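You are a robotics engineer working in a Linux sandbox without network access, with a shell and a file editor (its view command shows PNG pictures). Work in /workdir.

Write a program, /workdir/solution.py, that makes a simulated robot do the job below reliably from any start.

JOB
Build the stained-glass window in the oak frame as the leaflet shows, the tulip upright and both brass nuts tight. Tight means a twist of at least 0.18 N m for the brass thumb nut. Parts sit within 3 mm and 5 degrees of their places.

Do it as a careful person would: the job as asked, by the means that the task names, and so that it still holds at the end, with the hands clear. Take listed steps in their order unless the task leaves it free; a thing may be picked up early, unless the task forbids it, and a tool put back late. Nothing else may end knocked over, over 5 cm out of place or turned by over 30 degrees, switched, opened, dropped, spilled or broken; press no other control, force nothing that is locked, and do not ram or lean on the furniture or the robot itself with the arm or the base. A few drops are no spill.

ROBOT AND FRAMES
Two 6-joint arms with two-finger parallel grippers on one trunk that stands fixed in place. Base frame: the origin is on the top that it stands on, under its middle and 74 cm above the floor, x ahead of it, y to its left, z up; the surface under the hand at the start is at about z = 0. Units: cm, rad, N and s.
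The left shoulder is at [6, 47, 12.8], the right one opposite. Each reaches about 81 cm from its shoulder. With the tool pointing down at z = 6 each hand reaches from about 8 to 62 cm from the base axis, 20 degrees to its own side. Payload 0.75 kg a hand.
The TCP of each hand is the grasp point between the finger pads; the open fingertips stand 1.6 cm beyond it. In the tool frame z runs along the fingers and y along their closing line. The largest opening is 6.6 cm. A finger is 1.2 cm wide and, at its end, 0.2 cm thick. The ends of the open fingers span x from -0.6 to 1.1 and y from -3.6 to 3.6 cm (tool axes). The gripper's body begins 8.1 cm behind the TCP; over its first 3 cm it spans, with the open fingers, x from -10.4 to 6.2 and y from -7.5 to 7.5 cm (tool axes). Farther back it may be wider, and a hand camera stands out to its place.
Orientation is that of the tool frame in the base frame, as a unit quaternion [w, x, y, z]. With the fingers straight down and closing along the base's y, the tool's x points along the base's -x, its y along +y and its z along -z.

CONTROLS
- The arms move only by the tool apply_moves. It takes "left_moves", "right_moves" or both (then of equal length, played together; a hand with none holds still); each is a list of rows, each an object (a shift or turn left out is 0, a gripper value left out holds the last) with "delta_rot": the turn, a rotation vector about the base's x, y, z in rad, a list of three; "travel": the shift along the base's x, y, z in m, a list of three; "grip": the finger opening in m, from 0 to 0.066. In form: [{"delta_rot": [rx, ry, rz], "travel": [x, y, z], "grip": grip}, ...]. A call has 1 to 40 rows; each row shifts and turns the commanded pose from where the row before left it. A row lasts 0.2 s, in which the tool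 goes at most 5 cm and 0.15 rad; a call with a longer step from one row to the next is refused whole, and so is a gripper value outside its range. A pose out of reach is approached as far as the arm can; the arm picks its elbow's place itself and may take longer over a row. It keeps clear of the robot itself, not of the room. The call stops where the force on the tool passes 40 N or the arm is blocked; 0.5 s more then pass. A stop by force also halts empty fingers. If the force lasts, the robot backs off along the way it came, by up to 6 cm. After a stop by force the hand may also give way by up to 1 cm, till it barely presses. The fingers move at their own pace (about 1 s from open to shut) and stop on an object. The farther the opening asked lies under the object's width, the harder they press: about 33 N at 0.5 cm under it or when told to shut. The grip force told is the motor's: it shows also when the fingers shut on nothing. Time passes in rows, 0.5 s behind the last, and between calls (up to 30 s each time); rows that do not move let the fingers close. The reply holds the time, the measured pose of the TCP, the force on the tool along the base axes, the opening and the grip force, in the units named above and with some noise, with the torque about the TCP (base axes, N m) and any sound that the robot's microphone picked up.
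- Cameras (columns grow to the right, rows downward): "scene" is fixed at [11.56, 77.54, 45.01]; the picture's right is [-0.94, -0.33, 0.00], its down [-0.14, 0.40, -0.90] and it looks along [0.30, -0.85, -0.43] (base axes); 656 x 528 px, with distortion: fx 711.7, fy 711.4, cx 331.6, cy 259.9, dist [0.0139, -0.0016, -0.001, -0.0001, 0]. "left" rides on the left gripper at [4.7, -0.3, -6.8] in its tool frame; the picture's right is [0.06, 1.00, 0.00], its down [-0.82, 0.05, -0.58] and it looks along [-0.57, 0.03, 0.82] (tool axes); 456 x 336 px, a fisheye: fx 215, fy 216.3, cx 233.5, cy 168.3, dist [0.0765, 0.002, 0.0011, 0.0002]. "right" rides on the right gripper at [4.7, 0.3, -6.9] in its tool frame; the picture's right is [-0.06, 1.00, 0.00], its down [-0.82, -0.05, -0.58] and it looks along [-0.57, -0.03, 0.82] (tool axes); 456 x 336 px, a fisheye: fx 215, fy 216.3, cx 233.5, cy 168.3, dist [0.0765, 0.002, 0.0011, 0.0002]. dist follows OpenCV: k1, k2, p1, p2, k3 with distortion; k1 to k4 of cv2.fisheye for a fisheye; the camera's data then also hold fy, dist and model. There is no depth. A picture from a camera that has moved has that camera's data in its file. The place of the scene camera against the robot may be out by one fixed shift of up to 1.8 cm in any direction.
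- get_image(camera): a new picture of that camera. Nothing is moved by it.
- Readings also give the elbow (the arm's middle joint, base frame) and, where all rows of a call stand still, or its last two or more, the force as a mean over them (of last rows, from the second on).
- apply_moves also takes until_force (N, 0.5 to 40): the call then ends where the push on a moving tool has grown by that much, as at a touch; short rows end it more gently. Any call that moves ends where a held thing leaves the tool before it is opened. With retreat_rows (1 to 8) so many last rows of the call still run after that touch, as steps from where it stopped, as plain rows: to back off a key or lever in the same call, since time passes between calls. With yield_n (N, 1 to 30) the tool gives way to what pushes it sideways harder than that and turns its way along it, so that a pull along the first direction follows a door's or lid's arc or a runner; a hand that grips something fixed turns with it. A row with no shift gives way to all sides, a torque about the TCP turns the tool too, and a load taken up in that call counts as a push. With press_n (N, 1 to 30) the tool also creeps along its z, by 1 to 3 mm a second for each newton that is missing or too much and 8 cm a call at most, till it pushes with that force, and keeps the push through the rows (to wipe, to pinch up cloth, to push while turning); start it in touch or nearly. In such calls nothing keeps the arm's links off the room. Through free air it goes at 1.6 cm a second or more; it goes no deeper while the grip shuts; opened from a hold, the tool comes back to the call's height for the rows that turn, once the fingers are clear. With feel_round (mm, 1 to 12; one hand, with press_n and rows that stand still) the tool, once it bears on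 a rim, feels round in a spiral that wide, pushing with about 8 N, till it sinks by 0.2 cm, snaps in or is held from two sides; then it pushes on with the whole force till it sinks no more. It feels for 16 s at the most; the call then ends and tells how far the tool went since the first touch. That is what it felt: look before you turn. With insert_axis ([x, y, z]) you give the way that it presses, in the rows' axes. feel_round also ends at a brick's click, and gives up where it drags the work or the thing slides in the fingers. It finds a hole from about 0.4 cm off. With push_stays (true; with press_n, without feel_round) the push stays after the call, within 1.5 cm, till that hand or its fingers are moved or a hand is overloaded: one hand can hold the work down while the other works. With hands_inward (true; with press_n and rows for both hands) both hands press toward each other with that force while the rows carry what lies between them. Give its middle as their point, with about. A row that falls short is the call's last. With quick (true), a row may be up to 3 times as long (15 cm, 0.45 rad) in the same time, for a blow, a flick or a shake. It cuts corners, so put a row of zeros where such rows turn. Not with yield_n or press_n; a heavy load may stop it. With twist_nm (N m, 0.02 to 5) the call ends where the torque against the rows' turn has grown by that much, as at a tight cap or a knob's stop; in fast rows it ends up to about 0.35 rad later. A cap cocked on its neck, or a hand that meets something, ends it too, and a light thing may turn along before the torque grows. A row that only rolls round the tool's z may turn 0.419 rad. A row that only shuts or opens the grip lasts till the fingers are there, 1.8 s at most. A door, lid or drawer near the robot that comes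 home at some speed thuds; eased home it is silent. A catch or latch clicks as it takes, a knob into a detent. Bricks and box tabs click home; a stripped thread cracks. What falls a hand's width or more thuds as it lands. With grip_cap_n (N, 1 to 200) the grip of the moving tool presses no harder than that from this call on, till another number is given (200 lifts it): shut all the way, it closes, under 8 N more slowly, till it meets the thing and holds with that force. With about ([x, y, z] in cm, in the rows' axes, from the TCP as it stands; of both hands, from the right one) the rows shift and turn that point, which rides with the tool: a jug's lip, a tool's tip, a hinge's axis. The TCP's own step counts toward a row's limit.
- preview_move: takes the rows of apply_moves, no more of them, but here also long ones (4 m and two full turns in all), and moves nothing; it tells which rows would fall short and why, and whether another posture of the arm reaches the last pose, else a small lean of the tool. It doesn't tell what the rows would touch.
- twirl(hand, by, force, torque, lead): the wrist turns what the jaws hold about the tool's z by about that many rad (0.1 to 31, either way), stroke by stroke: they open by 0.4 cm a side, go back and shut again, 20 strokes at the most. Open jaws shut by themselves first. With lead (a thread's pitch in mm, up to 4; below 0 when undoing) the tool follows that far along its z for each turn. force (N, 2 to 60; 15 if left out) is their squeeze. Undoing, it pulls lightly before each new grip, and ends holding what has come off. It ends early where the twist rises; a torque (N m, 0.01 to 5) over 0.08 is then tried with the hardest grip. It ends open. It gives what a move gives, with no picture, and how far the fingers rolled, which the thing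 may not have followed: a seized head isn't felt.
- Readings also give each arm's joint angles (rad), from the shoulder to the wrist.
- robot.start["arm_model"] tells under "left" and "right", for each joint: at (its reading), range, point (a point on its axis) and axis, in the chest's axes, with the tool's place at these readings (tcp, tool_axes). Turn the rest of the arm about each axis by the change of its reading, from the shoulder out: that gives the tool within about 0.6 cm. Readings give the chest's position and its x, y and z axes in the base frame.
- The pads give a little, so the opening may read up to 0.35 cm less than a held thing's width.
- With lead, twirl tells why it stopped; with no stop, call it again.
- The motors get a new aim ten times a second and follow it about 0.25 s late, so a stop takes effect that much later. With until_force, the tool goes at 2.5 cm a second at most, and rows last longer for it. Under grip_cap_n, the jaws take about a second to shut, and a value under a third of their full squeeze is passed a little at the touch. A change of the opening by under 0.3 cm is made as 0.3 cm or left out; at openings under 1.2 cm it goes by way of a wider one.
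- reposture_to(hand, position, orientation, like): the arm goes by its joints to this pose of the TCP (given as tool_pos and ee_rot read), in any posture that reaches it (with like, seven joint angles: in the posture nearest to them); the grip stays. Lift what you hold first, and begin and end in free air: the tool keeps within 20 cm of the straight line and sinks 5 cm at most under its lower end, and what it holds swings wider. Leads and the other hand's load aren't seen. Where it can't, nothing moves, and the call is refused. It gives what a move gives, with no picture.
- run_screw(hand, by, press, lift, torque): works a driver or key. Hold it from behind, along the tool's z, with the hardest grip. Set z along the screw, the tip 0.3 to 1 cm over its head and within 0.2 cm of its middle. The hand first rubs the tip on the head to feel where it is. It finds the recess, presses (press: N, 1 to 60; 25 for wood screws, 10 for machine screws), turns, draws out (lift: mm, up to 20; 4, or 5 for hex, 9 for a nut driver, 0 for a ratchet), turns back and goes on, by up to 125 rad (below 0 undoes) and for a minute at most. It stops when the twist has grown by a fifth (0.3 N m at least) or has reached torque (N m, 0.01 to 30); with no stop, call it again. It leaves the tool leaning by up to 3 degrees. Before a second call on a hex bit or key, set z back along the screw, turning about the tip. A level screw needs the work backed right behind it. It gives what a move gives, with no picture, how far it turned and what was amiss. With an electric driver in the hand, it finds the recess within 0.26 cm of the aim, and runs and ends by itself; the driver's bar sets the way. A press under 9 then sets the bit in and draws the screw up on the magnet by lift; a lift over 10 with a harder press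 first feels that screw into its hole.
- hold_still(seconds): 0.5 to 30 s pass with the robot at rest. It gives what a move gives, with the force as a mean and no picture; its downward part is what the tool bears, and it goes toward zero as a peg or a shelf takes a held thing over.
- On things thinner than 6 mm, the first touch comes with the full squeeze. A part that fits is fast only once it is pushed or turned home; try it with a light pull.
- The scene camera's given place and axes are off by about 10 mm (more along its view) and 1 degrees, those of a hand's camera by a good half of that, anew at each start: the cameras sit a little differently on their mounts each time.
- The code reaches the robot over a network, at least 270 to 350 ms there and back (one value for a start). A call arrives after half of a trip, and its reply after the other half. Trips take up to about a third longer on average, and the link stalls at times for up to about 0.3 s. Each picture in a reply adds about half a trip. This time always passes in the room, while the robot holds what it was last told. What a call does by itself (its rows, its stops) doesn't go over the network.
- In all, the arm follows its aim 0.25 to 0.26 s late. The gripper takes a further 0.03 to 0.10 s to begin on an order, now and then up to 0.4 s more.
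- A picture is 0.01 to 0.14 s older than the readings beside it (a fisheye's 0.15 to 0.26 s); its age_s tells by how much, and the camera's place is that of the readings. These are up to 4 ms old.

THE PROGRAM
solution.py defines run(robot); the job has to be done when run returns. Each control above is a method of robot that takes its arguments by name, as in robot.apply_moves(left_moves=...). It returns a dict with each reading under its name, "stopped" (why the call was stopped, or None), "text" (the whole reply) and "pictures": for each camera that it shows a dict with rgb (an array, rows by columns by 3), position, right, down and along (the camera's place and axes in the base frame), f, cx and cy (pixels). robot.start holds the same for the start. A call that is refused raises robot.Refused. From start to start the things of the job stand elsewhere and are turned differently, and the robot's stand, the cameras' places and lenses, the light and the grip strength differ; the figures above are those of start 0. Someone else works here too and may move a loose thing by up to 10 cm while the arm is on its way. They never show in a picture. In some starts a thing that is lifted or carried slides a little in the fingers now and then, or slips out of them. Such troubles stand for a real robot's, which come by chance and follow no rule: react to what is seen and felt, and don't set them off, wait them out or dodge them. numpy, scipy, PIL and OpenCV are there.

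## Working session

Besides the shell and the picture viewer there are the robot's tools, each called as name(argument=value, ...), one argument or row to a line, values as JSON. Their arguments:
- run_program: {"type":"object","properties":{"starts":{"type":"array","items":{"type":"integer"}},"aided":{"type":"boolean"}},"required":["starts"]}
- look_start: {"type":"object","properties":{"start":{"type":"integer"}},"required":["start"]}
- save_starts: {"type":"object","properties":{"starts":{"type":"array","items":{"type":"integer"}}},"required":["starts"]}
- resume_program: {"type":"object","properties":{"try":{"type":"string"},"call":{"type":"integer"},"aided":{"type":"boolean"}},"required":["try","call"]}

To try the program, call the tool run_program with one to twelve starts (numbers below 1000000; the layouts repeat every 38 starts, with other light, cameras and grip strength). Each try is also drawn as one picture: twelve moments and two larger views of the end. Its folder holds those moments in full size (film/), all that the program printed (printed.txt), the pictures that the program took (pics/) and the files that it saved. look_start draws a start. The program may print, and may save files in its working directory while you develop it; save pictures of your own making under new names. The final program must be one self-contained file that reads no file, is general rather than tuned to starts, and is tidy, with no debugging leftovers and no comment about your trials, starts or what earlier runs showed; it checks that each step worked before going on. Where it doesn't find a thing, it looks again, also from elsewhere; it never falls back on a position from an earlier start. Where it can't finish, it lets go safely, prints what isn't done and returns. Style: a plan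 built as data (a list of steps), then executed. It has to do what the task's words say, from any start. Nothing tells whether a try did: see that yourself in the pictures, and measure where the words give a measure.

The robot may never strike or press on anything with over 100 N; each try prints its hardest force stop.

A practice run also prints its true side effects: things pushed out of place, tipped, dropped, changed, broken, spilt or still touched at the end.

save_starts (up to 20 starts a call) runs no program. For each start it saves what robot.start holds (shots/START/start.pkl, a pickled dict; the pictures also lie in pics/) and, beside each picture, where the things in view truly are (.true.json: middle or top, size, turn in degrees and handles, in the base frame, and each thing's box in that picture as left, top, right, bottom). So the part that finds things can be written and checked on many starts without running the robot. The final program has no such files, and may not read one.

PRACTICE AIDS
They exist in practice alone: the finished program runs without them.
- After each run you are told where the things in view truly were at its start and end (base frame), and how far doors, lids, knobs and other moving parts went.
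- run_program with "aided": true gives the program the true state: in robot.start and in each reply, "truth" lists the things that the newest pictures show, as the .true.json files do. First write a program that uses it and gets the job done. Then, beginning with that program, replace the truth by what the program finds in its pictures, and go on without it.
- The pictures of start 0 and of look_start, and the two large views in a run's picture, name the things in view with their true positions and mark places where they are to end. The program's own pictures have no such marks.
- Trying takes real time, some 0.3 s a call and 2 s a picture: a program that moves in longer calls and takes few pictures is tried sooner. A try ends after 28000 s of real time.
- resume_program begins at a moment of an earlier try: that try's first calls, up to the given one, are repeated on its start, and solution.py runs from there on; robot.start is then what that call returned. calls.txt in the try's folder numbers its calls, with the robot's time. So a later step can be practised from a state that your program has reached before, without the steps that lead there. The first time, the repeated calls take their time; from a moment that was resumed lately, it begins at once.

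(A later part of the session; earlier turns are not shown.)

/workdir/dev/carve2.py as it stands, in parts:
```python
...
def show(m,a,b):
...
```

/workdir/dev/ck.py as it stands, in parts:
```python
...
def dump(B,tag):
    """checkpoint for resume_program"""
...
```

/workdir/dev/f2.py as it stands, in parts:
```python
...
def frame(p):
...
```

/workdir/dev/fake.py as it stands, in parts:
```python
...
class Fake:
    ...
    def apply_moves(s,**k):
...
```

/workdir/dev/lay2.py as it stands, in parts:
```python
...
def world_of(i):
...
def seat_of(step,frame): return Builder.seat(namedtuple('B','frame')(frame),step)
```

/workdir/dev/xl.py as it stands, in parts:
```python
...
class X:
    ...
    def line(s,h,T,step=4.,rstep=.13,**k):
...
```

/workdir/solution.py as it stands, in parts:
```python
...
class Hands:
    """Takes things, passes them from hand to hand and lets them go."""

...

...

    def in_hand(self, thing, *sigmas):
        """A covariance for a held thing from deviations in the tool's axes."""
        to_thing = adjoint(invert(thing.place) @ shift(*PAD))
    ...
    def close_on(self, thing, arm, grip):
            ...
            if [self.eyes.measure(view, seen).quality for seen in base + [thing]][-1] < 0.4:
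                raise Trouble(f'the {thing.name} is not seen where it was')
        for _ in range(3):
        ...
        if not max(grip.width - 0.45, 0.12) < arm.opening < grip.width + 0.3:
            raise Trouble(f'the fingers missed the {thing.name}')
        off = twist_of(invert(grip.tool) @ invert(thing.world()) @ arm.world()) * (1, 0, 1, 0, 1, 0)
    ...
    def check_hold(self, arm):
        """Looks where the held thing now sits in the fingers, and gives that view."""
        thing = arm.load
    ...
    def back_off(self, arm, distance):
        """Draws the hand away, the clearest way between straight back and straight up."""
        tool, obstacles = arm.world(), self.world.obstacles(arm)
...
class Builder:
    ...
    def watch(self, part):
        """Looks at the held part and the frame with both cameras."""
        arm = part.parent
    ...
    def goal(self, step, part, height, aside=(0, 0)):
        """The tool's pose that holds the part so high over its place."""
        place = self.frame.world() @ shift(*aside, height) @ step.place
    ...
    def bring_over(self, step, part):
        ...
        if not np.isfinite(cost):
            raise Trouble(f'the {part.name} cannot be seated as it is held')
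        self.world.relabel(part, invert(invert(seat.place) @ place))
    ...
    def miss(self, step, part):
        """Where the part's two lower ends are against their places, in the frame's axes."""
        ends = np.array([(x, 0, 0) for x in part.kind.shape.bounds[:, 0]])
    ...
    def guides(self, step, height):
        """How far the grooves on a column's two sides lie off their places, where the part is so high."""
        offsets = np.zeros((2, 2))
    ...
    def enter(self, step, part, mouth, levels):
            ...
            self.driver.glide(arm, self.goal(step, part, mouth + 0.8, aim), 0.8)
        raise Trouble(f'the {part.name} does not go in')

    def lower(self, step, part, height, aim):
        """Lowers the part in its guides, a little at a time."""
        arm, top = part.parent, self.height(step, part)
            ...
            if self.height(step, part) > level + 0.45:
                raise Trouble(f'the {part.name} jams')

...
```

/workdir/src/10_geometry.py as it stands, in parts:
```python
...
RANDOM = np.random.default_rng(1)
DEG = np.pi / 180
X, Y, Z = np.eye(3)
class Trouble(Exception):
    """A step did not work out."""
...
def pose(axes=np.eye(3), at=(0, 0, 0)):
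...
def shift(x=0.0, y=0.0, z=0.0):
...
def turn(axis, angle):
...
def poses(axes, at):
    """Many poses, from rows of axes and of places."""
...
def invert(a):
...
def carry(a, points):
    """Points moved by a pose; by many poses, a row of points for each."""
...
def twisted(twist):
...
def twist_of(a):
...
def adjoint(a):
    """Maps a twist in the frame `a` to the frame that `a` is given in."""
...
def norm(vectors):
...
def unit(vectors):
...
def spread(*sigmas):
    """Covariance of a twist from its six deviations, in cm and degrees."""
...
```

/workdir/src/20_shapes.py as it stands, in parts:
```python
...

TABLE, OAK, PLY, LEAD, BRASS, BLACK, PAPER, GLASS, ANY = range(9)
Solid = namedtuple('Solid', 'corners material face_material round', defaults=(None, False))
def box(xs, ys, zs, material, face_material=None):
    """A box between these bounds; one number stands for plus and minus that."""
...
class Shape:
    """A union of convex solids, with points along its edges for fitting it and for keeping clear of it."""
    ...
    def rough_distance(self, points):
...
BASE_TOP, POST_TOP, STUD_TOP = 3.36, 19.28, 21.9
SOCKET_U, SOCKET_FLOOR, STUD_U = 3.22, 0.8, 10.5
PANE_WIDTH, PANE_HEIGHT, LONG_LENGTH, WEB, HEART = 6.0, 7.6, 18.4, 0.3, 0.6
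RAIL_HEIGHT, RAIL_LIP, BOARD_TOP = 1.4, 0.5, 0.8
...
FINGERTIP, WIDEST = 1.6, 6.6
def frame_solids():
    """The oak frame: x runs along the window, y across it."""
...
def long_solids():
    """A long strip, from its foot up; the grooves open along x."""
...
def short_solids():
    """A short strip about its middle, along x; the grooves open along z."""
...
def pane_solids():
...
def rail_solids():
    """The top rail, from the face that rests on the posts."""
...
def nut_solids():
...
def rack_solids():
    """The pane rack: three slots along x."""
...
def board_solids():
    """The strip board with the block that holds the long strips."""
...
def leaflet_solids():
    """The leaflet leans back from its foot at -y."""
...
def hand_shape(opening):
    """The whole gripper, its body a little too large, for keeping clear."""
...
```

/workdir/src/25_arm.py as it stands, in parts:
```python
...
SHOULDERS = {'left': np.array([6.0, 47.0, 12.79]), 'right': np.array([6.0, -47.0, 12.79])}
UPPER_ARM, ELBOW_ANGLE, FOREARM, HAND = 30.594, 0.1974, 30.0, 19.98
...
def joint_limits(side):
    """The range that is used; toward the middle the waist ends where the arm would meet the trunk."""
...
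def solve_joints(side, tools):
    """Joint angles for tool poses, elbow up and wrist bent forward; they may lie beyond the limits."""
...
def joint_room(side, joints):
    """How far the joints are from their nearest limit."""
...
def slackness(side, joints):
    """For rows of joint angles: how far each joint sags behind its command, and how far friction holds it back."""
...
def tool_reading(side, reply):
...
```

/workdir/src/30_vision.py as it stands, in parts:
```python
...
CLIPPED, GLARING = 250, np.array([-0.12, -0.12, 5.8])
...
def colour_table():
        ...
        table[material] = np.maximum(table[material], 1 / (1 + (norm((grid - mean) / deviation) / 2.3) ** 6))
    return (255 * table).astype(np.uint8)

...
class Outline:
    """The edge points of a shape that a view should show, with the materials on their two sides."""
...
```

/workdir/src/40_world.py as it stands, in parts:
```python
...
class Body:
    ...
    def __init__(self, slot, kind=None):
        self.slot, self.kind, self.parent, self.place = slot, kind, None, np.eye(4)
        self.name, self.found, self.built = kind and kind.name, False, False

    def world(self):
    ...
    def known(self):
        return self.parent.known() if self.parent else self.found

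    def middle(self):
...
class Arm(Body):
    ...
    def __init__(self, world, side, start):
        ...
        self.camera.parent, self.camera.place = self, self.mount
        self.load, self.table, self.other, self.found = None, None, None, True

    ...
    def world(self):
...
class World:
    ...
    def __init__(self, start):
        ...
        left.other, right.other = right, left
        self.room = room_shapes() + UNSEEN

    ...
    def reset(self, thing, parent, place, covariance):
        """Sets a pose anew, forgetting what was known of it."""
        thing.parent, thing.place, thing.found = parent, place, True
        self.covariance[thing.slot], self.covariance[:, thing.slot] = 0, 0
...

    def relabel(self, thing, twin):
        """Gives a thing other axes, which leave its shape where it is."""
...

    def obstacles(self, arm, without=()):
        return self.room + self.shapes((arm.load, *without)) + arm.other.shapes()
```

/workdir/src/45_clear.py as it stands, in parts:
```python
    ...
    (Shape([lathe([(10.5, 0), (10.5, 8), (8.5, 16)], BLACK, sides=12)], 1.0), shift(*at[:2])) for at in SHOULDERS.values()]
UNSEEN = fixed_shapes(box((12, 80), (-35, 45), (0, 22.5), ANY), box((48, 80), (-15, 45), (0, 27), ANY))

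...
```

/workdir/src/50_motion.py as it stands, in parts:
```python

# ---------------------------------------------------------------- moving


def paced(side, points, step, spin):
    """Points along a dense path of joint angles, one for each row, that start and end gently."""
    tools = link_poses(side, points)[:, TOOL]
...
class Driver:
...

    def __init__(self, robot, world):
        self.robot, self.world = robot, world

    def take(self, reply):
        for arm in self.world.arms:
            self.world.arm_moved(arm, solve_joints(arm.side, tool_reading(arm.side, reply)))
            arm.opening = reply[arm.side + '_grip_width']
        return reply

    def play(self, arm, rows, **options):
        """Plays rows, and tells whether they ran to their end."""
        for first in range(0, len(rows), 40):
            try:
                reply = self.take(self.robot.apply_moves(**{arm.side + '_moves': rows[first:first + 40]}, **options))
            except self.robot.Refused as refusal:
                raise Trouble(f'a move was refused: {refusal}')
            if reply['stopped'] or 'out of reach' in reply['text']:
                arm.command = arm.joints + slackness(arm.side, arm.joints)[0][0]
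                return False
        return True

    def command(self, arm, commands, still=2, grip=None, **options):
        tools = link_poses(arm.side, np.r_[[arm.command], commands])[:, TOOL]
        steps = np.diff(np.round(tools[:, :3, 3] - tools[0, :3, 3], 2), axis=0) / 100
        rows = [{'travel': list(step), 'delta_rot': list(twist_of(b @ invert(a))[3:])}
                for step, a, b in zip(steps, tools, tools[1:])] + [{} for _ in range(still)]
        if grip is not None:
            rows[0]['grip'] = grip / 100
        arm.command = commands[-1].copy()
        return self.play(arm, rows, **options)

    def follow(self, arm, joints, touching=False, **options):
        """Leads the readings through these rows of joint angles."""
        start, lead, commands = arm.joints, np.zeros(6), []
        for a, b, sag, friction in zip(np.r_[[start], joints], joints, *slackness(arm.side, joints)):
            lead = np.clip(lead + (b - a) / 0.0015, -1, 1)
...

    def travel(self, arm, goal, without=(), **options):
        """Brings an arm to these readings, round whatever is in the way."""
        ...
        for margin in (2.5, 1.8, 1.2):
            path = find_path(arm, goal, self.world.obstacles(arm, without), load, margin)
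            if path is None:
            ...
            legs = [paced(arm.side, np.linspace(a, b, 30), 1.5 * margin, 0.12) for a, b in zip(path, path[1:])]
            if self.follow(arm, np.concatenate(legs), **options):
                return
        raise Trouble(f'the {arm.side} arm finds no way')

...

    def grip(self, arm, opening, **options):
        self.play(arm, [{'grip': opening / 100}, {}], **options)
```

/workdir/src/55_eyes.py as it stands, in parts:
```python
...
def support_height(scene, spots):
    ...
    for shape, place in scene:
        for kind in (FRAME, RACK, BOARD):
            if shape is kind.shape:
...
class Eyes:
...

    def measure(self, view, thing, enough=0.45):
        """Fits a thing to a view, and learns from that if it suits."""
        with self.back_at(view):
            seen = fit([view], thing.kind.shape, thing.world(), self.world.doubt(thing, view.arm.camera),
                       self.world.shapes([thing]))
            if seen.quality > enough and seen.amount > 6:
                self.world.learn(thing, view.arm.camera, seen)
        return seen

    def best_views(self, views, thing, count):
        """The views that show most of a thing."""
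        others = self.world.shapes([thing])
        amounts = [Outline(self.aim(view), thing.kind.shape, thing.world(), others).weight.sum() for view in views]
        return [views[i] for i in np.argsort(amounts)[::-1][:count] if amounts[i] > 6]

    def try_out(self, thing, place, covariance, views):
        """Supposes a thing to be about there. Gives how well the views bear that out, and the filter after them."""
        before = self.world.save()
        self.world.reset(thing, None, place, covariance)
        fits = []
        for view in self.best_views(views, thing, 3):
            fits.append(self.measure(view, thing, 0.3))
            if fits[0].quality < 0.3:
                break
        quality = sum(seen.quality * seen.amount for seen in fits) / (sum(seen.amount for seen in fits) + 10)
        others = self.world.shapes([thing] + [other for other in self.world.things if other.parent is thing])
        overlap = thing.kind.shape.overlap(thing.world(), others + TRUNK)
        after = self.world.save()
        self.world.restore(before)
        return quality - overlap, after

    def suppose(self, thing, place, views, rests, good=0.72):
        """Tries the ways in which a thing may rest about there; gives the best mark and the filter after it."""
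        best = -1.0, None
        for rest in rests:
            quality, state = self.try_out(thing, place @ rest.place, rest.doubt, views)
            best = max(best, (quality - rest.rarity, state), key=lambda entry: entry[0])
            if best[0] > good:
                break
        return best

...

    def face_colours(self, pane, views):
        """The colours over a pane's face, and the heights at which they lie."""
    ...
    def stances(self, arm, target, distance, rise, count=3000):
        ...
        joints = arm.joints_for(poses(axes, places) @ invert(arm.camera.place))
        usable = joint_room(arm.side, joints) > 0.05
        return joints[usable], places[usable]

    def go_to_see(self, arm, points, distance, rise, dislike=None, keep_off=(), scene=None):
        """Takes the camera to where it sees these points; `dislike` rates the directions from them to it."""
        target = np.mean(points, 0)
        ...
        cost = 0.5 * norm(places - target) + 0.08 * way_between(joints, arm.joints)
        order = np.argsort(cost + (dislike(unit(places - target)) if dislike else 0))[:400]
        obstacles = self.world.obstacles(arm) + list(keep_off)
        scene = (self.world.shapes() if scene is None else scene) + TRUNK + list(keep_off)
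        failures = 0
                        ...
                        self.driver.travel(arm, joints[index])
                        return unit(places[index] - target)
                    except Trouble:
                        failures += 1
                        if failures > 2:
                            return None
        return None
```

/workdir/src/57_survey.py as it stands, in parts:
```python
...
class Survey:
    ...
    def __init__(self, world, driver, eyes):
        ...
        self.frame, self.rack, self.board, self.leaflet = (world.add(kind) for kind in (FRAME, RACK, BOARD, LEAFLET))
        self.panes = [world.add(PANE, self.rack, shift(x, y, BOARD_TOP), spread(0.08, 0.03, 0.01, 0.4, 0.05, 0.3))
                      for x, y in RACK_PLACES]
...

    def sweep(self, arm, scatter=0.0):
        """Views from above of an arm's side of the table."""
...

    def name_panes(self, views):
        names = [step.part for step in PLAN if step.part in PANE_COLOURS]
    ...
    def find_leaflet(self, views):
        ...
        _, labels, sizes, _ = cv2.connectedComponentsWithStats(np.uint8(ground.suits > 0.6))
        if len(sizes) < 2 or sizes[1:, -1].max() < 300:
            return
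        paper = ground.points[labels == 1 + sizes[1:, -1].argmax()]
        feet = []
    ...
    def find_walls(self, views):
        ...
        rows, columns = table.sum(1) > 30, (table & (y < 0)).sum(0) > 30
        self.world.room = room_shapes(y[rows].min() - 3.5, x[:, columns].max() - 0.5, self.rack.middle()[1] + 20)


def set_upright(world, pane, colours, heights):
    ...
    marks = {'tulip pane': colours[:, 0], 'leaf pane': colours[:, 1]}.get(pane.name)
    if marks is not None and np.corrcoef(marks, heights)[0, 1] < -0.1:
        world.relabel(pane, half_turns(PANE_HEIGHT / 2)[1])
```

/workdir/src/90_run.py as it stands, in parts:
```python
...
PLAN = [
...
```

```bash
cd /workdir && cp -r src src_old6 && python3 - <<'E'
import re
def sub(f,a,b,n=1):
    s=open(f).read();assert s.count(a)>=1,(f,a);open(f,'w').write(s.replace(a,b) if n==0 else s.replace(a,b,n))
sub('src/20_shapes.py','TABLE, OAK, PLY, LEAD, BRASS, BLACK, PAPER, GLASS, ANY = range(9)','TABLE, OAK, PLY, LEAD, BRASS, BLACK, PAPER, GLASS, STAINED, ANY = range(10)')
sub('src/30_vision.py',"    return (255 * table).astype(np.uint8)","    table[STAINED] = 1 - table[TABLE]\n    return (255 * table).astype(np.uint8)")
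sub('src/40_world.py',"self.name, self.found, self.built = kind and kind.name, False, False",
 "self.name, self.found, self.built = kind and kind.name, False, False\n        self.missing, self.misses = False, 0")
sub('src/40_world.py',"self.load, self.table, self.other, self.found = None, None, None, True",
 "self.load = self.grip = self.table = self.other = None\n        self.found = True")
sub('src/40_world.py',"thing.parent, thing.place, thing.found = parent, place, True","thing.parent, thing.place, thing.found, thing.missing = parent, place, True, False")
sub('src/40_world.py',"        return self.parent.known() if self.parent else self.found\n","        return self.parent.known() if self.parent else self.found\n")
sub('src/40_world.py',"    def relabel(self, thing, twin):",'''    def lose(self, thing):
        """Notes that a thing may lie anywhere below where it was."""
        self.attach(thing, None)
        thing.found, thing.missing = False, True

    def relabel(self, thing, twin):''')
sub('src/45_clear.py','''UNSEEN = fixed_shapes(box((12, 80), (-35, 45), (0, 22.5), ANY), box((48, 80), (-15, 45), (0, 27), ANY))''',
'''UNSEEN_THINGS = fixed_shapes(box((12, 80), (-35, 45), (0, 22.5), ANY))
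UNSEEN_LEAFLET = fixed_shapes(box((48, 80), (-15, 45), (0, 27), ANY))''')
sub('src/40_world.py','room_shapes() + UNSEEN','room_shapes() + UNSEEN_THINGS + UNSEEN_LEAFLET')
s=open('src/50_motion.py').read()
a=s.index("    def __init__(self, robot, world):");b=s.index("    def command(self")
s=s[:a]+'''    def __init__(self, robot, world):
        self.robot, self.world, self.stop = robot, world, None

    def take(self, reply):
        for arm in self.world.arms:
            self.world.arm_moved(arm, solve_joints(arm.side, tool_reading(arm.side, reply)))
            arm.opening = reply[arm.side + '_grip_width']
        return reply

    def check_loads(self):
        for arm in self.world.arms:
            if arm.load and arm.opening < EMPTY:
                thing, arm.load = arm.load, None
                self.world.lose(thing)
                raise Trouble(f'the {thing.name} has slipped out of the fingers')

    def play(self, arm, rows, **options):
        """Plays rows, and tells whether they ran to their end."""
        for first in range(0, len(rows), 40):
            try:
                reply = self.take(self.robot.apply_moves(**{arm.side + '_moves': rows[first:first + 40]}, **options))
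            except self.robot.Refused as refusal:
                arm.command = arm.joints + slackness(arm.side, arm.joints)[0][0]
                raise Trouble(f'a move was refused: {refusal}')
            self.stop = reply['stopped'] or ('out of reach' if 'out of reach' in reply['text'] else None)
            if self.stop:
                if arm.load:
                    self.take(self.robot.hold_still(seconds=0.6))
                arm.command = arm.joints + slackness(arm.side, arm.joints)[0][0]
            self.check_loads()
            if self.stop:
                return False
        return True

'''+s[b:]
s=s.replace("# ---------------------------------------------------------------- moving\n\n","# ---------------------------------------------------------------- moving\n\nEMPTY = 0.12\n\n")
s=s.replace('''    def command(self, arm, commands, still=2, grip=None, **options):''','''    def command(self, arm, commands, **options):''')
s=s.replace('''+ [{} for _ in range(still)]
        if grip is not None:
            rows[0]['grip'] = grip / 100
''','''+ [{}, {}]
''')
s=s.replace('''    def travel(self, arm, goal, without=(), **options):''','''    def travel(self, arm, goal):''').replace("self.world.obstacles(arm, without), load, margin)","self.world.obstacles(arm), load, margin)").replace("""            if self.follow(arm, np.concatenate(legs), **options):
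                return
""","""            if self.follow(arm, np.concatenate(legs)):
                return
""")
s=s.replace('''    def grip(self, arm, opening, **options):
        self.play(arm, [{'grip': opening / 100}, {}], **options)''','''    def grip(self, arm, opening):
        if opening == 0 or abs(opening - arm.opening) > 0.1:
            self.play(arm, [{'grip': opening / 100}, {}])''')
open('src/50_motion.py','w').write(s)
sub('src/40_world.py','''    def obstacles(self, arm, without=()):
        return self.room + self.shapes((arm.load, *without)) + arm.other.shapes()''','''    def obstacles(self, arm):
        return self.room + self.shapes([arm.load]) + arm.other.shapes()''')
E
cat > src/35_kinds.py <<'E'


# ---------------------------------------------------------------- the things of the job

# A thing rests in one of a few ways. Each gives its pose against the middle of its footprint, the
# footprint's length, width and height, how far the pose may be off that, and how rare it is.
Rest = namedtuple('Rest', 'place footprint doubt rarity', defaults=(0.0,))
# A grip is the tool's pose against the thing, the width between the fingers, how poor the hold is,
# and whether the thing may be seated with it.
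Grip = namedtuple('Grip', 'tool width cost places')
# The twins of a kind are the turns that leave its shape as it is.
Kind = namedtuple('Kind', 'name shape material rests twins grips', defaults=((), ()))
FALLEN = 0.06
PAD = np.array([0.35, 0.0, 0.9])
FLAT, LOOSE = spread(0.9, 0.9, 0.01, 0.03, 0.03, 3.5), spread(0.6, 0.4, 0.4, 4, 2.5, 2.5)
BOTH_WAYS = np.eye(4), turn(Z, np.pi)
LYING = turn(Y, np.pi / 2) @ turn(Z, np.pi / 2)


def grips(closing, along, width, spots, leans, depth=np.inf, places=True):
    """Grips on spots of (x, y, z, cost) that close along one axis and come along another, leaned about the first.

    The fingertips go no farther along the second axis than `depth`.
    """
    result = []
    for (*spot, cost), lean, y in itertools.product(spots, leans, (closing, -closing)):
        z = carry(turn(closing, lean * DEG), along)
        axes = np.stack([np.cross(y, z), y, z], 1)
        tool = pose(axes, spot - axes @ PAD)
        too_deep = (carry(tool, fingertips(0.0)) @ along).max() - depth
        result.append(Grip(shift(*-along * max(too_deep, 0)) @ tool, width, cost, places))
    return result


def fingertips(*openings):
    """The corners of the fingertips, first those of one finger and then the other's."""
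    return np.array([(x, side * opening / 2, FINGERTIP) for side in (-1, 1) for opening in openings for x in (-0.3, 0.97)])


def half_turns(middle):
    return [shift(z=middle) @ turn(axis, np.pi) @ shift(z=-middle) for axis in (0 * X, X, Y, Z)]


FRAME = Kind('oak frame', Shape(frame_solids()), OAK, [Rest(np.eye(4), (26.0, 8.6, BASE_TOP), FLAT)], BOTH_WAYS)
RACK = Kind('pane rack', Shape(rack_solids()), PLY, [Rest(np.eye(4), (16.0, 22.0, BOARD_TOP), FLAT)], BOTH_WAYS)
BOARD = Kind('strip board', Shape(board_solids()), PLY, [Rest(way, (16.0, 25.0, BOARD_TOP), FLAT) for way in BOTH_WAYS])
LEAFLET = Kind('leaflet', Shape(leaflet_solids(), 0.4), PAPER, [])
RAIL = Kind(
    'top rail', Shape(rail_solids()), OAK,
    [Rest(place, (23.6, 2.4, 1.6), LOOSE, rarity) for place, rarity in [
        (shift(z=RAIL_LIP + 0.1), 0.0), *[(way @ shift(y=0.2, z=0.9) @ turn(X, 22 * DEG), 0.02) for way in BOTH_WAYS],
        (shift(z=RAIL_HEIGHT) @ turn(X, np.pi), FALLEN),
        *[(way @ shift(y=0.45, z=1.2) @ turn(X, np.pi / 2), FALLEN) for way in BOTH_WAYS]]],
    BOTH_WAYS,
    grips(Y, -Z, 2.4, [(0, 0, 0.8, 0)], range(-40, 41, 10))
    + grips(Y, -Z, 2.4, [(3, 0, 0.8, 1)], range(-30, 41, 10))
    + grips(Y, -Z, 2.4, [(6, 0, 0.8, 3)], range(-30, 61, 10))
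    + grips(Y, Z, 2.4, [(0, 0, 0.3, 1), (4, 0, 0.3, 2)], range(-30, 31, 15), places=False)
    + grips(Z, -Y, 1.9, [(0, 0.6, 0.45, 1), (4, 0.6, 0.45, 2)], range(-30, 31, 15), places=False))
NUT = Kind(
    'brass nut', Shape(nut_solids()), BRASS,
    [Rest(np.eye(4), (2.3, 2.3, 1.2), spread(0.4, 0.4, 0.2, 3, 3, 0.1))]
    + [Rest(turn(Z, angle * DEG) @ shift(-0.9, 0, 1.28) @ turn(Y, np.pi / 2), (2.3, 2.3, 1.2),
            spread(0.5, 0.5, 0.2, 0.1, 5, 20), FALLEN) for angle in range(0, 360, 45)],
    [turn(Z, angle * DEG) for angle in range(0, 360, 15)],
    grips(Y, -Z, 2.56, [(0, 0, 0.85, 0)], range(0, 91, 10), -0.35))
SHORT = Kind(
    'short strip', Shape(short_solids()), LEAD,
    [Rest(shift(z=0.6), (5.6, 1.1, 0.8), spread(0.4, 0.3, 0.2, 3, 7, 5))],
    half_turns(0.0),
    grips(Y, -Z, 0.9, [(0, 0, 0.4, 0), (1.2, 0, 0.4, 1)], range(-50, 51, 10), 0.38)
    + grips(Z, -Y, 1.2, [(0, 0.2, 0, 1), (1.6, 0.2, 0, 0)], range(-45, 46, 15), 0.25, places=False)
    + grips(X, -Z, 6.0, [(0, 0, 0.1, 3)], range(0, 46, 15), 0.38, places=False))
LONG = Kind(
    'long strip', Shape(long_solids()), LEAD,
    [Rest(shift(z=0.45) @ LYING @ shift(z=-LONG_LENGTH / 2), (LONG_LENGTH, 1.2, 0.8), LOOSE, FALLEN)],
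    half_turns(LONG_LENGTH / 2),
    grips(X, -Z, 1.2, [(0, 0, 9.2, 0), (0, 0, 12, 1), (0, 0, 15, 2)], range(50, 91, 10))
    + grips(X, -Z, 1.2, [(0, 0, 17.3, 3)], range(0, 91, 15))
    + grips(Y, -Z, 0.9, [(0, 0, 17.3, 3)], range(0, 91, 15)))
PANE = Kind(
    'pane', Shape(pane_solids()), STAINED,
    [Rest(shift(z=0.2) @ LYING @ shift(z=-PANE_HEIGHT / 2), (PANE_HEIGHT, PANE_WIDTH, 0.4), LOOSE, FALLEN)],
    BOTH_WAYS,
    grips(Y, -Z, 0.4, [(0, 0, 6.8, 0), (1.3, 0, 6.8, 0.5)], range(-50, 51, 10))
    + grips(Y, -Z, 0.4, [(2.0, 0, 3.8, 0), (2.0, 0, 2.2, 0.5), (2.0, 0, 5.5, 0.5)], range(45, 106, 15), places=False)
    + grips(X, -Z, 6.0, [(0, 0, 6.2, 2), (0, 0, 4.5, 2)], range(30, 91, 15), places=False)
    + grips(X, -Z, 6.0, [(0, 0, 3.0, 2)], range(90, 136, 15), places=False))
E
cat > src/60_plan.py <<'E'


# ---------------------------------------------------------------- choosing grips

# A part comes straight down to its seat. `entry` is how high above it the part first meets its
# guides, and `drop` from how high it may slide home where the hand cannot follow it.
Seat = namedtuple('Seat', 'place entry drop')
# A pick tells the tool's pose against the thing and its opening; the grip is the hold after it has shut.
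Pick = namedtuple('Pick', 'cost arm grip tool opening')
# A loose thing may be taken askew, for the closing fingers turn it into line.
Style = namedtuple('Style', 'cost room yaw tilt')
STYLES = sorted(Style(narrow + 0.12 * abs(yaw) + 0.16 * abs(tilt), room, yaw * DEG, tilt * DEG)
                for narrow, room in ((0, 2.0), (0.5, 1.3)) for yaw in (0, -18, 18, -32, 32) for tilt in (0, -12, 12, -24, 24))
HOVER, STAND_OFF, SOFT_DROP = 2.0, 5.0, 7.5
HAND_OVER_COST, PUT_DOWN_COST = 6.0, 9.0
NUT_OPENING, STROKE_STEP = 3.6, 10 * DEG


def opening_for(grip, room=2.0):
    return round(min(grip.width + room, WIDEST), 1)


def lift_for(thing):
    """How far a thing has to rise to be free of what it rests in."""
    if thing.parent and thing.parent.kind is FRAME:
        return STUD_TOP + 0.5 - carry(thing.place, thing.kind.shape.corners)[:, 2].min()
    return 4.0 if thing.kind is LONG else 3.0


def raised(places, heights):
    """Each of the poses at each of the heights above it."""
    return np.array([shift(z=height) for height in heights]) @ places[:, None]


def by_width(grips):
    """The numbers of the grips, in groups of one width."""
    return {width: [number for number, grip in enumerate(grips) if grip.width == width]
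            for width in {grip.width for grip in grips}}


def path_costs(arm, tools, obstacles, opening, margin):
    """For rows of poses: what each pose costs for being near an obstacle or a joint's limit."""
    joints = arm.joints_for(tools)
    room = joint_room(arm.side, joints)
    gaps, usable = np.full(room.shape, -1.0), (room > 0.01).all(1) & (np.ptp(joints, axis=1) < 1.5).all(1)
    if usable.any():
        gaps[usable] = clearance(arm, joints[usable].reshape(-1, 6), obstacles, opening, cap=1.5).reshape(-1, tools.shape[1])
    cost = 75 * np.maximum(0.2 - room, 0) ** 2 + 1500 * np.maximum(0.06 - room, 0) ** 2
    cost += 1.2 * (1.5 - gaps) ** 2 + 30 * np.maximum(0.35 - gaps, 0) ** 2
    return np.where(gaps > margin, cost, np.inf)


def second_holds(kind, held, grips):
    """For each of the grips the tool poses with which another hand can take it beside the one that holds."""
    tools = np.array([twin @ grip.tool for grip in grips for twin in kind.twins])
    free = norm(carry(tools, -12 * Z[None])[:, 0] - carry(held.tool, -12 * Z)) > 15
    giver = [(hand_shape(opening_for(held, 1.0)), held.tool)]
    for (width, group), back in itertools.product(by_width(grips).items(), (0, 2, 4)):
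        rows = free & np.isin(np.arange(len(tools)) // len(kind.twins), group)
        if rows.any():
            free[rows] = shape_clearance(hand_shape(opening_for(grips[group[0]])), tools[rows] @ shift(z=-back), giver, 1.0) > 0.5
    return [own[usable] for own, usable in zip(tools.reshape(len(grips), -1, 4, 4), free.reshape(len(grips), -1))]


class Planner:
    """Chooses hands and grips. It leaves the idle arm out of account, as that makes room when asked."""

    def __init__(self, world):
        self.world, self.partners = world, {}

    def surroundings(self, thing):
        return self.world.room + self.world.shapes([thing])

    def picks(self, thing, place, arm, style=STYLES[0]):
        """For each of the kind's grips the best way to take the thing from that place."""
        kind, scene, result = thing.kind, self.world.shapes([thing]), {}
        obstacles = self.surroundings(thing)[1:] + [(kind.shape, place)]
        heights = carry(place, kind.shape.corners)[:, 2]
        for width, group in by_width(kind.grips).items():
            opening = opening_for(kind.grips[group[0]], style.room)
            holds = place @ np.array([twin @ kind.grips[number].tool for number in group for twin in kind.twins])
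            pads = poses(np.eye(3), carry(holds, PAD[None])[:, 0])
            tools = pads @ turn(Z, style.yaw) @ invert(pads) @ holds @ shift(*PAD) @ turn(X, style.tilt) @ shift(*-PAD)
            tips = carry(tools, fingertips(opening, opening + 1.0))
            floor = support_height(scene, tips.reshape(-1, 3)[:, :2]).reshape(len(tools), -1) + min(0.18, np.ptp(heights) / 5)
            lifts = poses(np.eye(3), np.maximum(floor - tips[..., 2], 0).max(1)[:, None] * Z)
            holds, tools = lifts @ holds, lifts @ tools
            depth = heights.max() - carry(tools, fingertips(width))[..., 2].reshape(-1, 2, 2).min(2).max(1)
            way = np.stack([tools @ shift(z=-STAND_OFF), tools @ shift(z=-STAND_OFF / 2), tools], 1)
            costs = path_costs(arm, way, obstacles, opening, 0.03).max(1) + 1.5 * (1 + tools[:, 2, 2]) + style.cost
            costs += np.where(depth > 0.25, 15 * np.maximum(0.7 - depth, 0), np.inf)
            usable = np.isfinite(costs)
            if usable.any():
                above = joint_room(arm.side, arm.joints_for(shift(z=lift_for(thing)) @ tools[usable])) > 0.01
                off_table = clearance(arm, arm.joints_for(tools[usable]), self.world.room[:1], opening) > 0.03
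                costs[usable] += np.where(above & off_table, RANDOM.uniform(0, 1.5 * thing.misses, len(above)), np.inf)
            for number, row in zip(group, np.arange(len(costs)).reshape(len(group), -1)):
                best, grip = row[costs[row].argmin()], kind.grips[number]
                result[number] = Pick(costs[best] + grip.cost, arm, grip._replace(tool=invert(place) @ holds[best]),
                                      invert(place) @ tools[best], opening)
        return [result[number] for number in range(len(kind.grips))]

    def placings(self, thing, seat, arm, grips):
        """For each grip: the cost of seating the thing, its pose there, and how high above that it is let go."""
        kind, obstacles = thing.kind, self.surroundings(thing)
        places = seat.place @ np.array(kind.twins)
        heights = np.r_[np.arange(0, min(seat.drop, seat.entry) + 0.1, 0.5), seat.entry, seat.entry + HOVER]
        result = [(np.inf, None, None)] * len(grips)
        for width, group in by_width(grips).items():
            group = [number for number in group if grips[number].places]
            if not group:
                continue
            tools = np.array([place @ grips[number].tool for number in group for place in places])
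            costs = path_costs(arm, raised(tools, heights), obstacles, width + 0.4, 0.15)
            worst = np.maximum.accumulate(costs[:, ::-1], 1)[:, :1:-1] + heights[:-2] + 6.0 * (heights[:-2] > SOFT_DROP)
            total = (worst.min(1) + 2.0 * (1 + tools[:, 2, 2]) * (kind is not LONG)).reshape(len(group), -1)
            for row, number in enumerate(group):
                twin = total[row].argmin()
                result[number] = total[row, twin], places[twin], heights[worst[row * len(places) + twin].argmin()]
        return result

    def outlooks(self, thing, seat):
        """For each arm and each of the kind's grips, what it costs from there on: with no hand-over, one, two or three."""
        grips = thing.kind.grips
        outlook = direct = {arm: np.array([cost for cost, _, _ in self.placings(thing, seat, arm, grips)])
                            for arm in self.world.arms}
        yield outlook
        if thing.kind is NUT:
            return
        if thing.kind.name not in self.partners:
            self.partners[thing.kind.name] = np.array([
                [grip.cost + HAND_OVER_COST if len(holds) else np.inf
                 for grip, holds in zip(grips, second_holds(thing.kind, held, grips))] for held in grips])
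        for _ in range(3):
            outlook = {arm: np.minimum(direct[arm], (self.partners[thing.kind.name] + outlook[arm.other]).min(1))
                       for arm in direct}
            yield outlook

    def outlook(self, thing, seat):
        *_, last = self.outlooks(thing, seat)
        return last

    def best_pick(self, thing, place, outlook, styles, limit=np.inf):
        """The pick that leads to the seat at the least cost, with that cost; or None."""
        least, best = min(costs.min() for costs in outlook.values()), None
        for style, arm in itertools.product(styles, self.world.arms):
            if style.cost + least + 1.0 < limit:
                for pick, later in zip(self.picks(thing, place, arm, style), outlook[arm]):
                    if pick.cost + later < limit:
                        limit, best = pick.cost + later, pick._replace(cost=pick.cost + later)
        return best

    def choose(self, things, outlook):
        """Which of these things to take, and how. One that lies loose may be put down and taken anew."""
        least, best, limit = min(costs.min() for costs in outlook.values()), (None, None), np.inf
        for styles, thing in itertools.product((STYLES[:2], STYLES[2:]), things):
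            later = outlook
            if thing.parent is None and thing.kind in (SHORT, NUT, RAIL):
                later = {arm: np.minimum(costs, least + PUT_DOWN_COST + 3.0) for arm, costs in outlook.items()}
            elif styles[0] is not STYLES[0]:
                continue
            pick = self.best_pick(thing, thing.world(), later, styles, limit)
            if pick:
                best, limit = (thing, pick), pick.cost
        return best

    def meeting(self, thing, giver, held, hold, count=2500):
        """The giver's readings at which the other hand can take the thing in that hold; or None."""
        taker, obstacles = giver.other, self.surroundings(thing)
        spots = RANDOM.uniform((14, -22, 16), (40, 22, 42), (count, 3))
        places = poses(Rotation.random(count, RANDOM).as_matrix(), spots) @ shift(*-thing.kind.shape.middle)
        givers, takers = (arm.joints_for(np.stack([places @ tool, places @ tool @ shift(z=-STAND_OFF)], 1))
                          for arm, tool in ((giver, held.tool), (taker, hold)))
        room = np.minimum(joint_room(giver.side, givers).min(1), joint_room(taker.side, takers).min(1))
        for index in np.argsort(-np.minimum(room, 0.35) + 0.002 * way_between(givers[:, 0], giver.joints))[:40]:
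            load = thing.kind.shape, invert(held.tool)
            if (room[index] > 0.08 and clearance(giver, givers[index], obstacles, load=load).min() > 2.9
                    and clearance(taker, takers[index], obstacles + giver.shapes(givers[index, 0])[:2]).min() > 2.9):
                return givers[index, 0]
        return None

    def takeover(self, thing, giver, held, outlook, limit):
        """The best pick for the other hand, with what it costs from there on, and the giver's readings for it."""
        grips = thing.kind.grips
        if thing.kind is NUT or not outlook[giver.other].min() + HAND_OVER_COST < limit:
            return None, None
        options = [(later + grip.cost + HAND_OVER_COST, grip, hold) for grip, later, holds
                   in zip(grips, outlook[giver.other], second_holds(thing.kind, held, grips)) for hold in holds]
        for cost, grip, hold in sorted(options, key=lambda option: option[0])[:12]:
            joints = self.meeting(thing, giver, held, hold) if cost < limit else None
            if joints is not None:
                return Pick(cost, giver.other, grip._replace(tool=hold), hold, opening_for(grip)), joints
        return None, None

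    def resting_places(self, thing, arm, held, count=600):
        """Free places on the table where the hand can lay the thing down as it holds it, the easiest first."""
        kind, obstacles = thing.kind, self.surroundings(thing)
        ways = [rest.place @ twin for rest in kind.rests if rest.rarity in (0, FALLEN) for twin in kind.twins[:4]]
        ways.append(shift(z=-carry(thing.world(), kind.shape.corners)[:, 2].min()) @ shift(z=thing.world()[2, 3])
                    @ pose(thing.world()[:3, :3]))
        which = RANDOM.integers(len(ways), size=count)
        places = poses(Rotation.from_rotvec(RANDOM.uniform(-np.pi, np.pi, (count, 1)) * Z).as_matrix(),
                       RANDOM.uniform((14, -38, 0), (48, 32, 0), (count, 3))) @ np.array(ways)[which]
        tools = shift(z=0.2) @ places @ held.tool
        costs = path_costs(arm, raised(tools, (0, STAND_OFF)), obstacles, opening_for(held, 1.0), 0.03).max(1)
        costs += 2.0 * (1 + tools[:, 2, 2]) + 20.0 * (which == len(ways) - 1) + 10.0 * (np.abs(places[:, 2, 2]) < 0.5)
        gaps = shape_clearance(kind.shape, places, obstacles[1:], 5.0)
        costs += np.where(gaps > 1.5, 5.0 - gaps, np.inf)
        return [places[index] for index in np.argsort(costs) if np.isfinite(costs[index])]

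    def stopover(self, thing, arm, held, outlook, limit):
        """The place to lay the thing down at, if taking it anew from there costs less than the limit; or None."""
        best, limit = None, limit - PUT_DOWN_COST
        if thing.kind in (SHORT, NUT, RAIL) and min(costs.min() for costs in outlook.values()) + 1.0 < limit:
            for number, place in enumerate(self.resting_places(thing, arm, held)[:60]):
                if best is not None and number >= 12:
                    break
                pick = self.best_pick(thing, place, outlook, STYLES[:1], limit)
                if pick:
                    best, limit = place, pick.cost
        return best

    def stroke(self, nut, seat):
        """The pick from which a nut on its stud is turned best, and the angle of the clockwise stroke from there."""
        obstacles, angles, best = self.surroundings(nut), -STROKE_STEP * np.arange(36), (np.inf, None, None)
        turns = np.array([turn(Z, angle) for angle in angles])
        for arm, grip in itertools.product(self.world.arms, NUT.grips):
            tools = seat.place @ turns @ grip.tool
            costs = path_costs(arm, raised(tools, (0.1, 0.7)), obstacles, NUT_OPENING, 0.03).max(1)
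            first = path_costs(arm, np.stack([tools, tools @ shift(z=-STAND_OFF)], 1), obstacles, NUT_OPENING, 0.03)[:, 1]
            jumps = np.abs(arm.joints_for(tools) - np.roll(arm.joints_for(tools), 1, 0)).max(1) > 3 * STROKE_STEP
            worst = np.maximum(costs, first) + 4.0 * (1 + grip.tool[2, 2])
            for steps in range(1, 19):
                worst = np.maximum(worst, np.roll(np.where(jumps, np.inf, costs + 4.0 * (1 + grip.tool[2, 2])), -steps))
                if steps >= 3 and worst.min() + 50 / steps < best[0]:
                    hold = turns[worst.argmin()] @ grip.tool
                    best = worst.min() + 50 / steps, Pick(0.0, arm, grip._replace(tool=hold), hold, NUT_OPENING), steps
        if best[1] is None:
            raise Trouble('no hand can turn the nut')
        return best[1], best[2] * STROKE_STEP
E
```

```text
(no output)
```

```bash
cd /workdir && python3 - <<'E'
def sub(f,a,b):
    s=open(f).read();assert s.count(a)==1,(f,a,s.count(a));open(f,'w').write(s.replace(a,b))
f='src/60_plan.py'
sub(f,'''def path_costs(''','''def nearness(gaps, margin):
    """What it costs to come so near to an obstacle."""
    return np.where(gaps > margin, 1.2 * np.maximum(1.5 - gaps, 0) ** 2 + 30 * np.maximum(0.35 - gaps, 0) ** 2, np.inf)


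def path_costs(''')
sub(f,'''    cost = 75 * np.maximum(0.2 - room, 0) ** 2 + 1500 * np.maximum(0.06 - room, 0) ** 2
    cost += 1.2 * (1.5 - gaps) ** 2 + 30 * np.maximum(0.35 - gaps, 0) ** 2
    return np.where(gaps > margin, cost, np.inf)
''','''    return nearness(gaps, margin) + 75 * np.maximum(0.2 - room, 0) ** 2 + 1500 * np.maximum(0.06 - room, 0) ** 2


def table_costs(tools, opening):
    """What poses cost for bringing the hand's body or the wrist near the table."""
    corners = hand_shape(opening).corners
    body = np.r_[corners[corners[:, 2] < -2], box(4.5, 4.5, (-HAND - 4, -HAND), BLACK).corners]
    return nearness(carry(tools, body)[..., 2].min(1), 0.2)
''')
sub(f,'''            costs += np.where(depth > 0.25, 15 * np.maximum(0.7 - depth, 0), np.inf)
            usable = np.isfinite(costs)
            if usable.any():
                above = joint_room(arm.side, arm.joints_for(shift(z=lift_for(thing)) @ tools[usable])) > 0.01
                off_table = clearance(arm, arm.joints_for(tools[usable]), self.world.room[:1], opening) > 0.03
                costs[usable] += np.where(above & off_table, RANDOM.uniform(0, 1.5 * thing.misses, len(above)), np.inf)
''','''            costs += table_costs(tools, opening) + RANDOM.uniform(0, 1.5 * thing.misses, len(tools))
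            liftable = joint_room(arm.side, arm.joints_for(shift(z=lift_for(thing)) @ tools)) > 0.01
            costs += np.where(liftable & (depth > 0.25), 15 * np.maximum(0.7 - depth, 0), np.inf)
''')
s=open(f).read();a=s.index("    def outlooks(");b=s.index("    def best_pick(")
s=s[:a]+'''    def outlook(self, thing, seat):
        """For each arm and each of the kind's grips: what it costs to seat the thing, with up to three hand-overs."""
        kind = thing.kind
        outlook = direct = {arm: np.array([cost for cost, _, _ in self.placings(thing, seat, arm, kind.grips)])
                            for arm in self.world.arms}
        if kind is not NUT and kind.name not in self.passes:
            self.passes[kind.name] = np.array([
                [grip.cost + HAND_OVER_COST if len(holds) else np.inf
                 for grip, holds in zip(kind.grips, second_holds(kind, held, kind.grips))] for held in kind.grips])
        for _ in range(0 if kind is NUT else 3):
            outlook = {arm: np.minimum(direct[arm], (self.passes[kind.name] + outlook[arm.other]).min(1)) for arm in direct}
        return outlook

'''+s[b:]
s=s.replace("self.world, self.partners = world, {}","self.world, self.passes = world, {}")
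open(f,'w').write(s)
sub(f,'''        ways.append(shift(z=-carry(thing.world(), kind.shape.corners)[:, 2].min()) @ shift(z=thing.world()[2, 3])
                    @ pose(thing.world()[:3, :3]))
''','''        as_held = pose(thing.world()[:3, :3])
        ways.append(shift(z=-carry(as_held, kind.shape.corners)[:, 2].min()) @ as_held)
''')

f='src/55_eyes.py'
s=open(f).read();a=s.index("    def measure(self, view, thing");b=s.index("    def face_colours(")
s=s[:a]+'''    def measure(self, view, thing, enough=0.45):
        """Fits a thing to a view, and learns from that if it suits."""
        with self.back_at(view):
            seen = fit([view], thing.kind.shape, thing.world(), self.world.doubt(thing, view.arm.camera),
                       self.world.shapes([thing]))
            if seen.quality > enough and seen.amount > 6:
                self.world.learn(thing, view.arm.camera, seen)
        return seen

    def follow(self, view, thing, narrow, wide, enough=0.45):
        """Fits a thing that may have shifted by one of two covariances; the wider has to suit clearly better."""
        before = self.world.save()
        self.world.loosen(thing, narrow)
        seen = self.measure(view, thing, enough)
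        if seen.quality < 0.72 and seen.amount > 6:
            kept, needed = self.world.save(), max(seen.quality + 0.08, enough + 0.1)
            self.world.restore(before)
            self.world.loosen(thing, wide)
            other = self.measure(view, thing, needed)
            if other.quality > needed and other.amount > 6:
                return other
            self.world.restore(kept)
        return seen

    def shown(self, view, thing):
        """How much of a thing's edges a view should show."""
        return Outline(self.aim(view), thing.kind.shape, thing.world(), self.world.shapes([thing])).weight.sum()

    def best_views(self, views, thing, count):
        amounts = [self.shown(view, thing) for view in views]
        return [views[i] for i in np.argsort(amounts)[::-1][:count] if amounts[i] > 6]

    def try_out(self, thing, parent, place, covariance, views):
        """Supposes a thing to be about there. Gives how well the views bear that out, and the filter after them."""
        before = self.world.save()
        self.world.reset(thing, parent, place, covariance)
        fits = []
        for view in self.best_views(views, thing, 3):
            fits.append(self.measure(view, thing, 0.3))
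            if fits[0].quality < 0.3:
                break
        quality = sum(seen.quality * seen.amount for seen in fits) / (sum(seen.amount for seen in fits) + 10)
        others = self.world.shapes([thing] + [other for other in self.world.things if other.parent is thing])
        overlap = thing.kind.shape.overlap(thing.world(), others + TRUNK)
        after = self.world.save()
        self.world.restore(before)
        return quality - overlap, after

    def suppose(self, thing, place, views, rests, good=0.72):
        """Tries the ways in which a thing may rest about there; gives the best mark and the filter after it."""
        best = -1.0, None
        for rest in rests:
            to_thing = adjoint(invert(rest.place))
            quality, state = self.try_out(thing, None, place @ rest.place, to_thing @ rest.doubt @ to_thing.T, views)
            best = max(best, (quality - rest.rarity, state), key=lambda entry: entry[0])
            if best[0] > good:
                break
        return best

    def on_table(self, spots):
        """Which of these spots lie on the part of the table that belongs to the job."""
        inside = [shape.rough_distance(spots) > 1.0 for shape, _ in self.world.room[1:4]]
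        inside += [norm(spots[..., :2] - at[:2]) > 10 for at in SHOULDERS.values()]
        return np.all(inside, 0) & (spots[..., 0] > -4) & (spots[..., 1] < 42)

    def candidates(self, kind, count, views, wanted, fallen):
        """Places where things of a kind may rest, the likeliest first: each with its mark and its ways of resting."""
        scene, rests = self.world.shapes(), [rest for rest in kind.rests if fallen or rest.rarity < FALLEN]
        taken = [thing.middle()[:2] for thing in self.world.things if thing.kind is kind and thing.known()]
        length, width, height = rests[0].footprint
        ground = Ground(list(map(self.aim, views)), scene, height, kind.material, 0.25 if width < 3 else 0.5)
        highest = 0 if kind in STANDS else BASE_TOP if fallen and kind.material != OAK else BOARD_TOP
        for mark, place in ground.matches(length, width, count + 3, lambda spots: self.on_table(spots) & wanted(spots)):
            place[2, 3] = support_height(scene, place[None, :2, 3])[0]
            if place[2, 3] <= highest and all(norm(place[:2, 3] - spot) > 2 for spot in taken):
                yield mark, place, rests

    def find(self, things, views, wanted=lambda spots: True, fallen=False):
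        """Looks for things of one kind in the views, and tells whether all were found."""
        for thing in things:
            thing.parent, thing.found = None, False
        spots = list(self.candidates(things[0].kind, len(things), views, wanted, fallen))
        for thing in things:
            best = 1.1, None, None
            for number, (mark, place, rests) in enumerate(spots):
                if mark + 0.33 < best[0]:
                    break
                quality, state = self.suppose(thing, place, views, rests)
                if quality > 0.3 and mark + quality / 2 > best[0]:
                    best = mark + quality / 2, state, number
            if best[1] is None:
                return False
            self.world.restore(best[1])
            del spots[best[2]]
        return True

'''+s[b:]
s=s.replace("for kind in (FRAME, RACK, BOARD):","for kind in STANDS:").replace("joint_room(arm.side, joints) > 0.05","joint_room(arm.side, joints) > 0.1")
s+='''
    def view_of(self, points, distance, rise, dislike, scene, earlier=()):
        """A view of these points by the nearest hand that gets to see them, unlike the earlier views; or None."""
        target = np.mean(points, 0)
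        olds = [unit(view.pose[:3, 3] - target) for view in earlier]
        for arm in sorted(self.world.arms, key=lambda arm: norm(target - SHOULDERS[arm.side])):
            if not arm.load:
                self.driver.park(arm.other)
                self.driver.grip(arm, WIDEST)
                if self.go_to_see(arm, points, distance, rise, scene=scene, dislike=lambda backs: dislike(backs) + sum(
                        60 * np.maximum(backs @ old - 0.8, 0) for old in olds)):
                    return self.snap(arm)
        return None
'''
s=s.replace('''                        return unit(places[index] - target)
                    except Trouble:
                        failures += 1
                        if failures > 2:
                            return None
        return None
''','''                        return True
                    except Trouble:
                        failures += 1
                        if failures > 2:
                            return False
        return False
''').replace('''"""Takes the camera to where it sees these points; `dislike` rates the directions from them to it."""''','''"""Takes the camera to where it sees these points, if it can; `dislike` rates the directions from them to it."""''')
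s=s.replace("dislike=None, keep_off=(), scene=None):","dislike, scene, keep_off=()):").replace("(dislike(unit(places - target)) if dislike else 0))[:400]","dislike(unit(places - target)))[:400]").replace("scene = (self.world.shapes() if scene is None else scene) + TRUNK + list(keep_off)","scene = scene + TRUNK + list(keep_off)")
open(f,'w').write(s)
sub('src/35_kinds.py',"LEAFLET = Kind(","STANDS = FRAME, RACK, BOARD\nLEAFLET = Kind(")

f='src/57_survey.py'
s=open(f).read();a=s.index("    def sweep(");b=s.index("    def name_panes(")
s=s[:a]+'''    def sweep(self, scatter):
        """Views from above of the whole table."""
        views = []
        for arm in self.world.arms:
            self.driver.park(arm.other)
            self.driver.grip(arm, WIDEST)
            for number, spot in enumerate(SURVEY_SPOTS[arm.side]):
                point = np.r_[spot + RANDOM.normal(0, scatter, 2), 0.0]
                if self.eyes.go_to_see(arm, [point], (32, 44), (62, 89), lambda backs: 25 * norm(backs[:, :2]), []):
                    views.append(self.eyes.snap(arm))
                    if number < 3:
                        self.eyes.measure_fingers(views[-1])
        return views

    def run(self, start):
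        views = [self.eyes.snap(arm, start['pictures'][arm.side]) for arm in self.world.arms]
        for attempt in range(3):
            views = views[-6:] + self.sweep(4.0 * attempt)
            if self.enter(views):
                return
        raise Trouble('the frame, the rack or the strip board was not found')

    def enter(self, views):
        for stand in self.stands:
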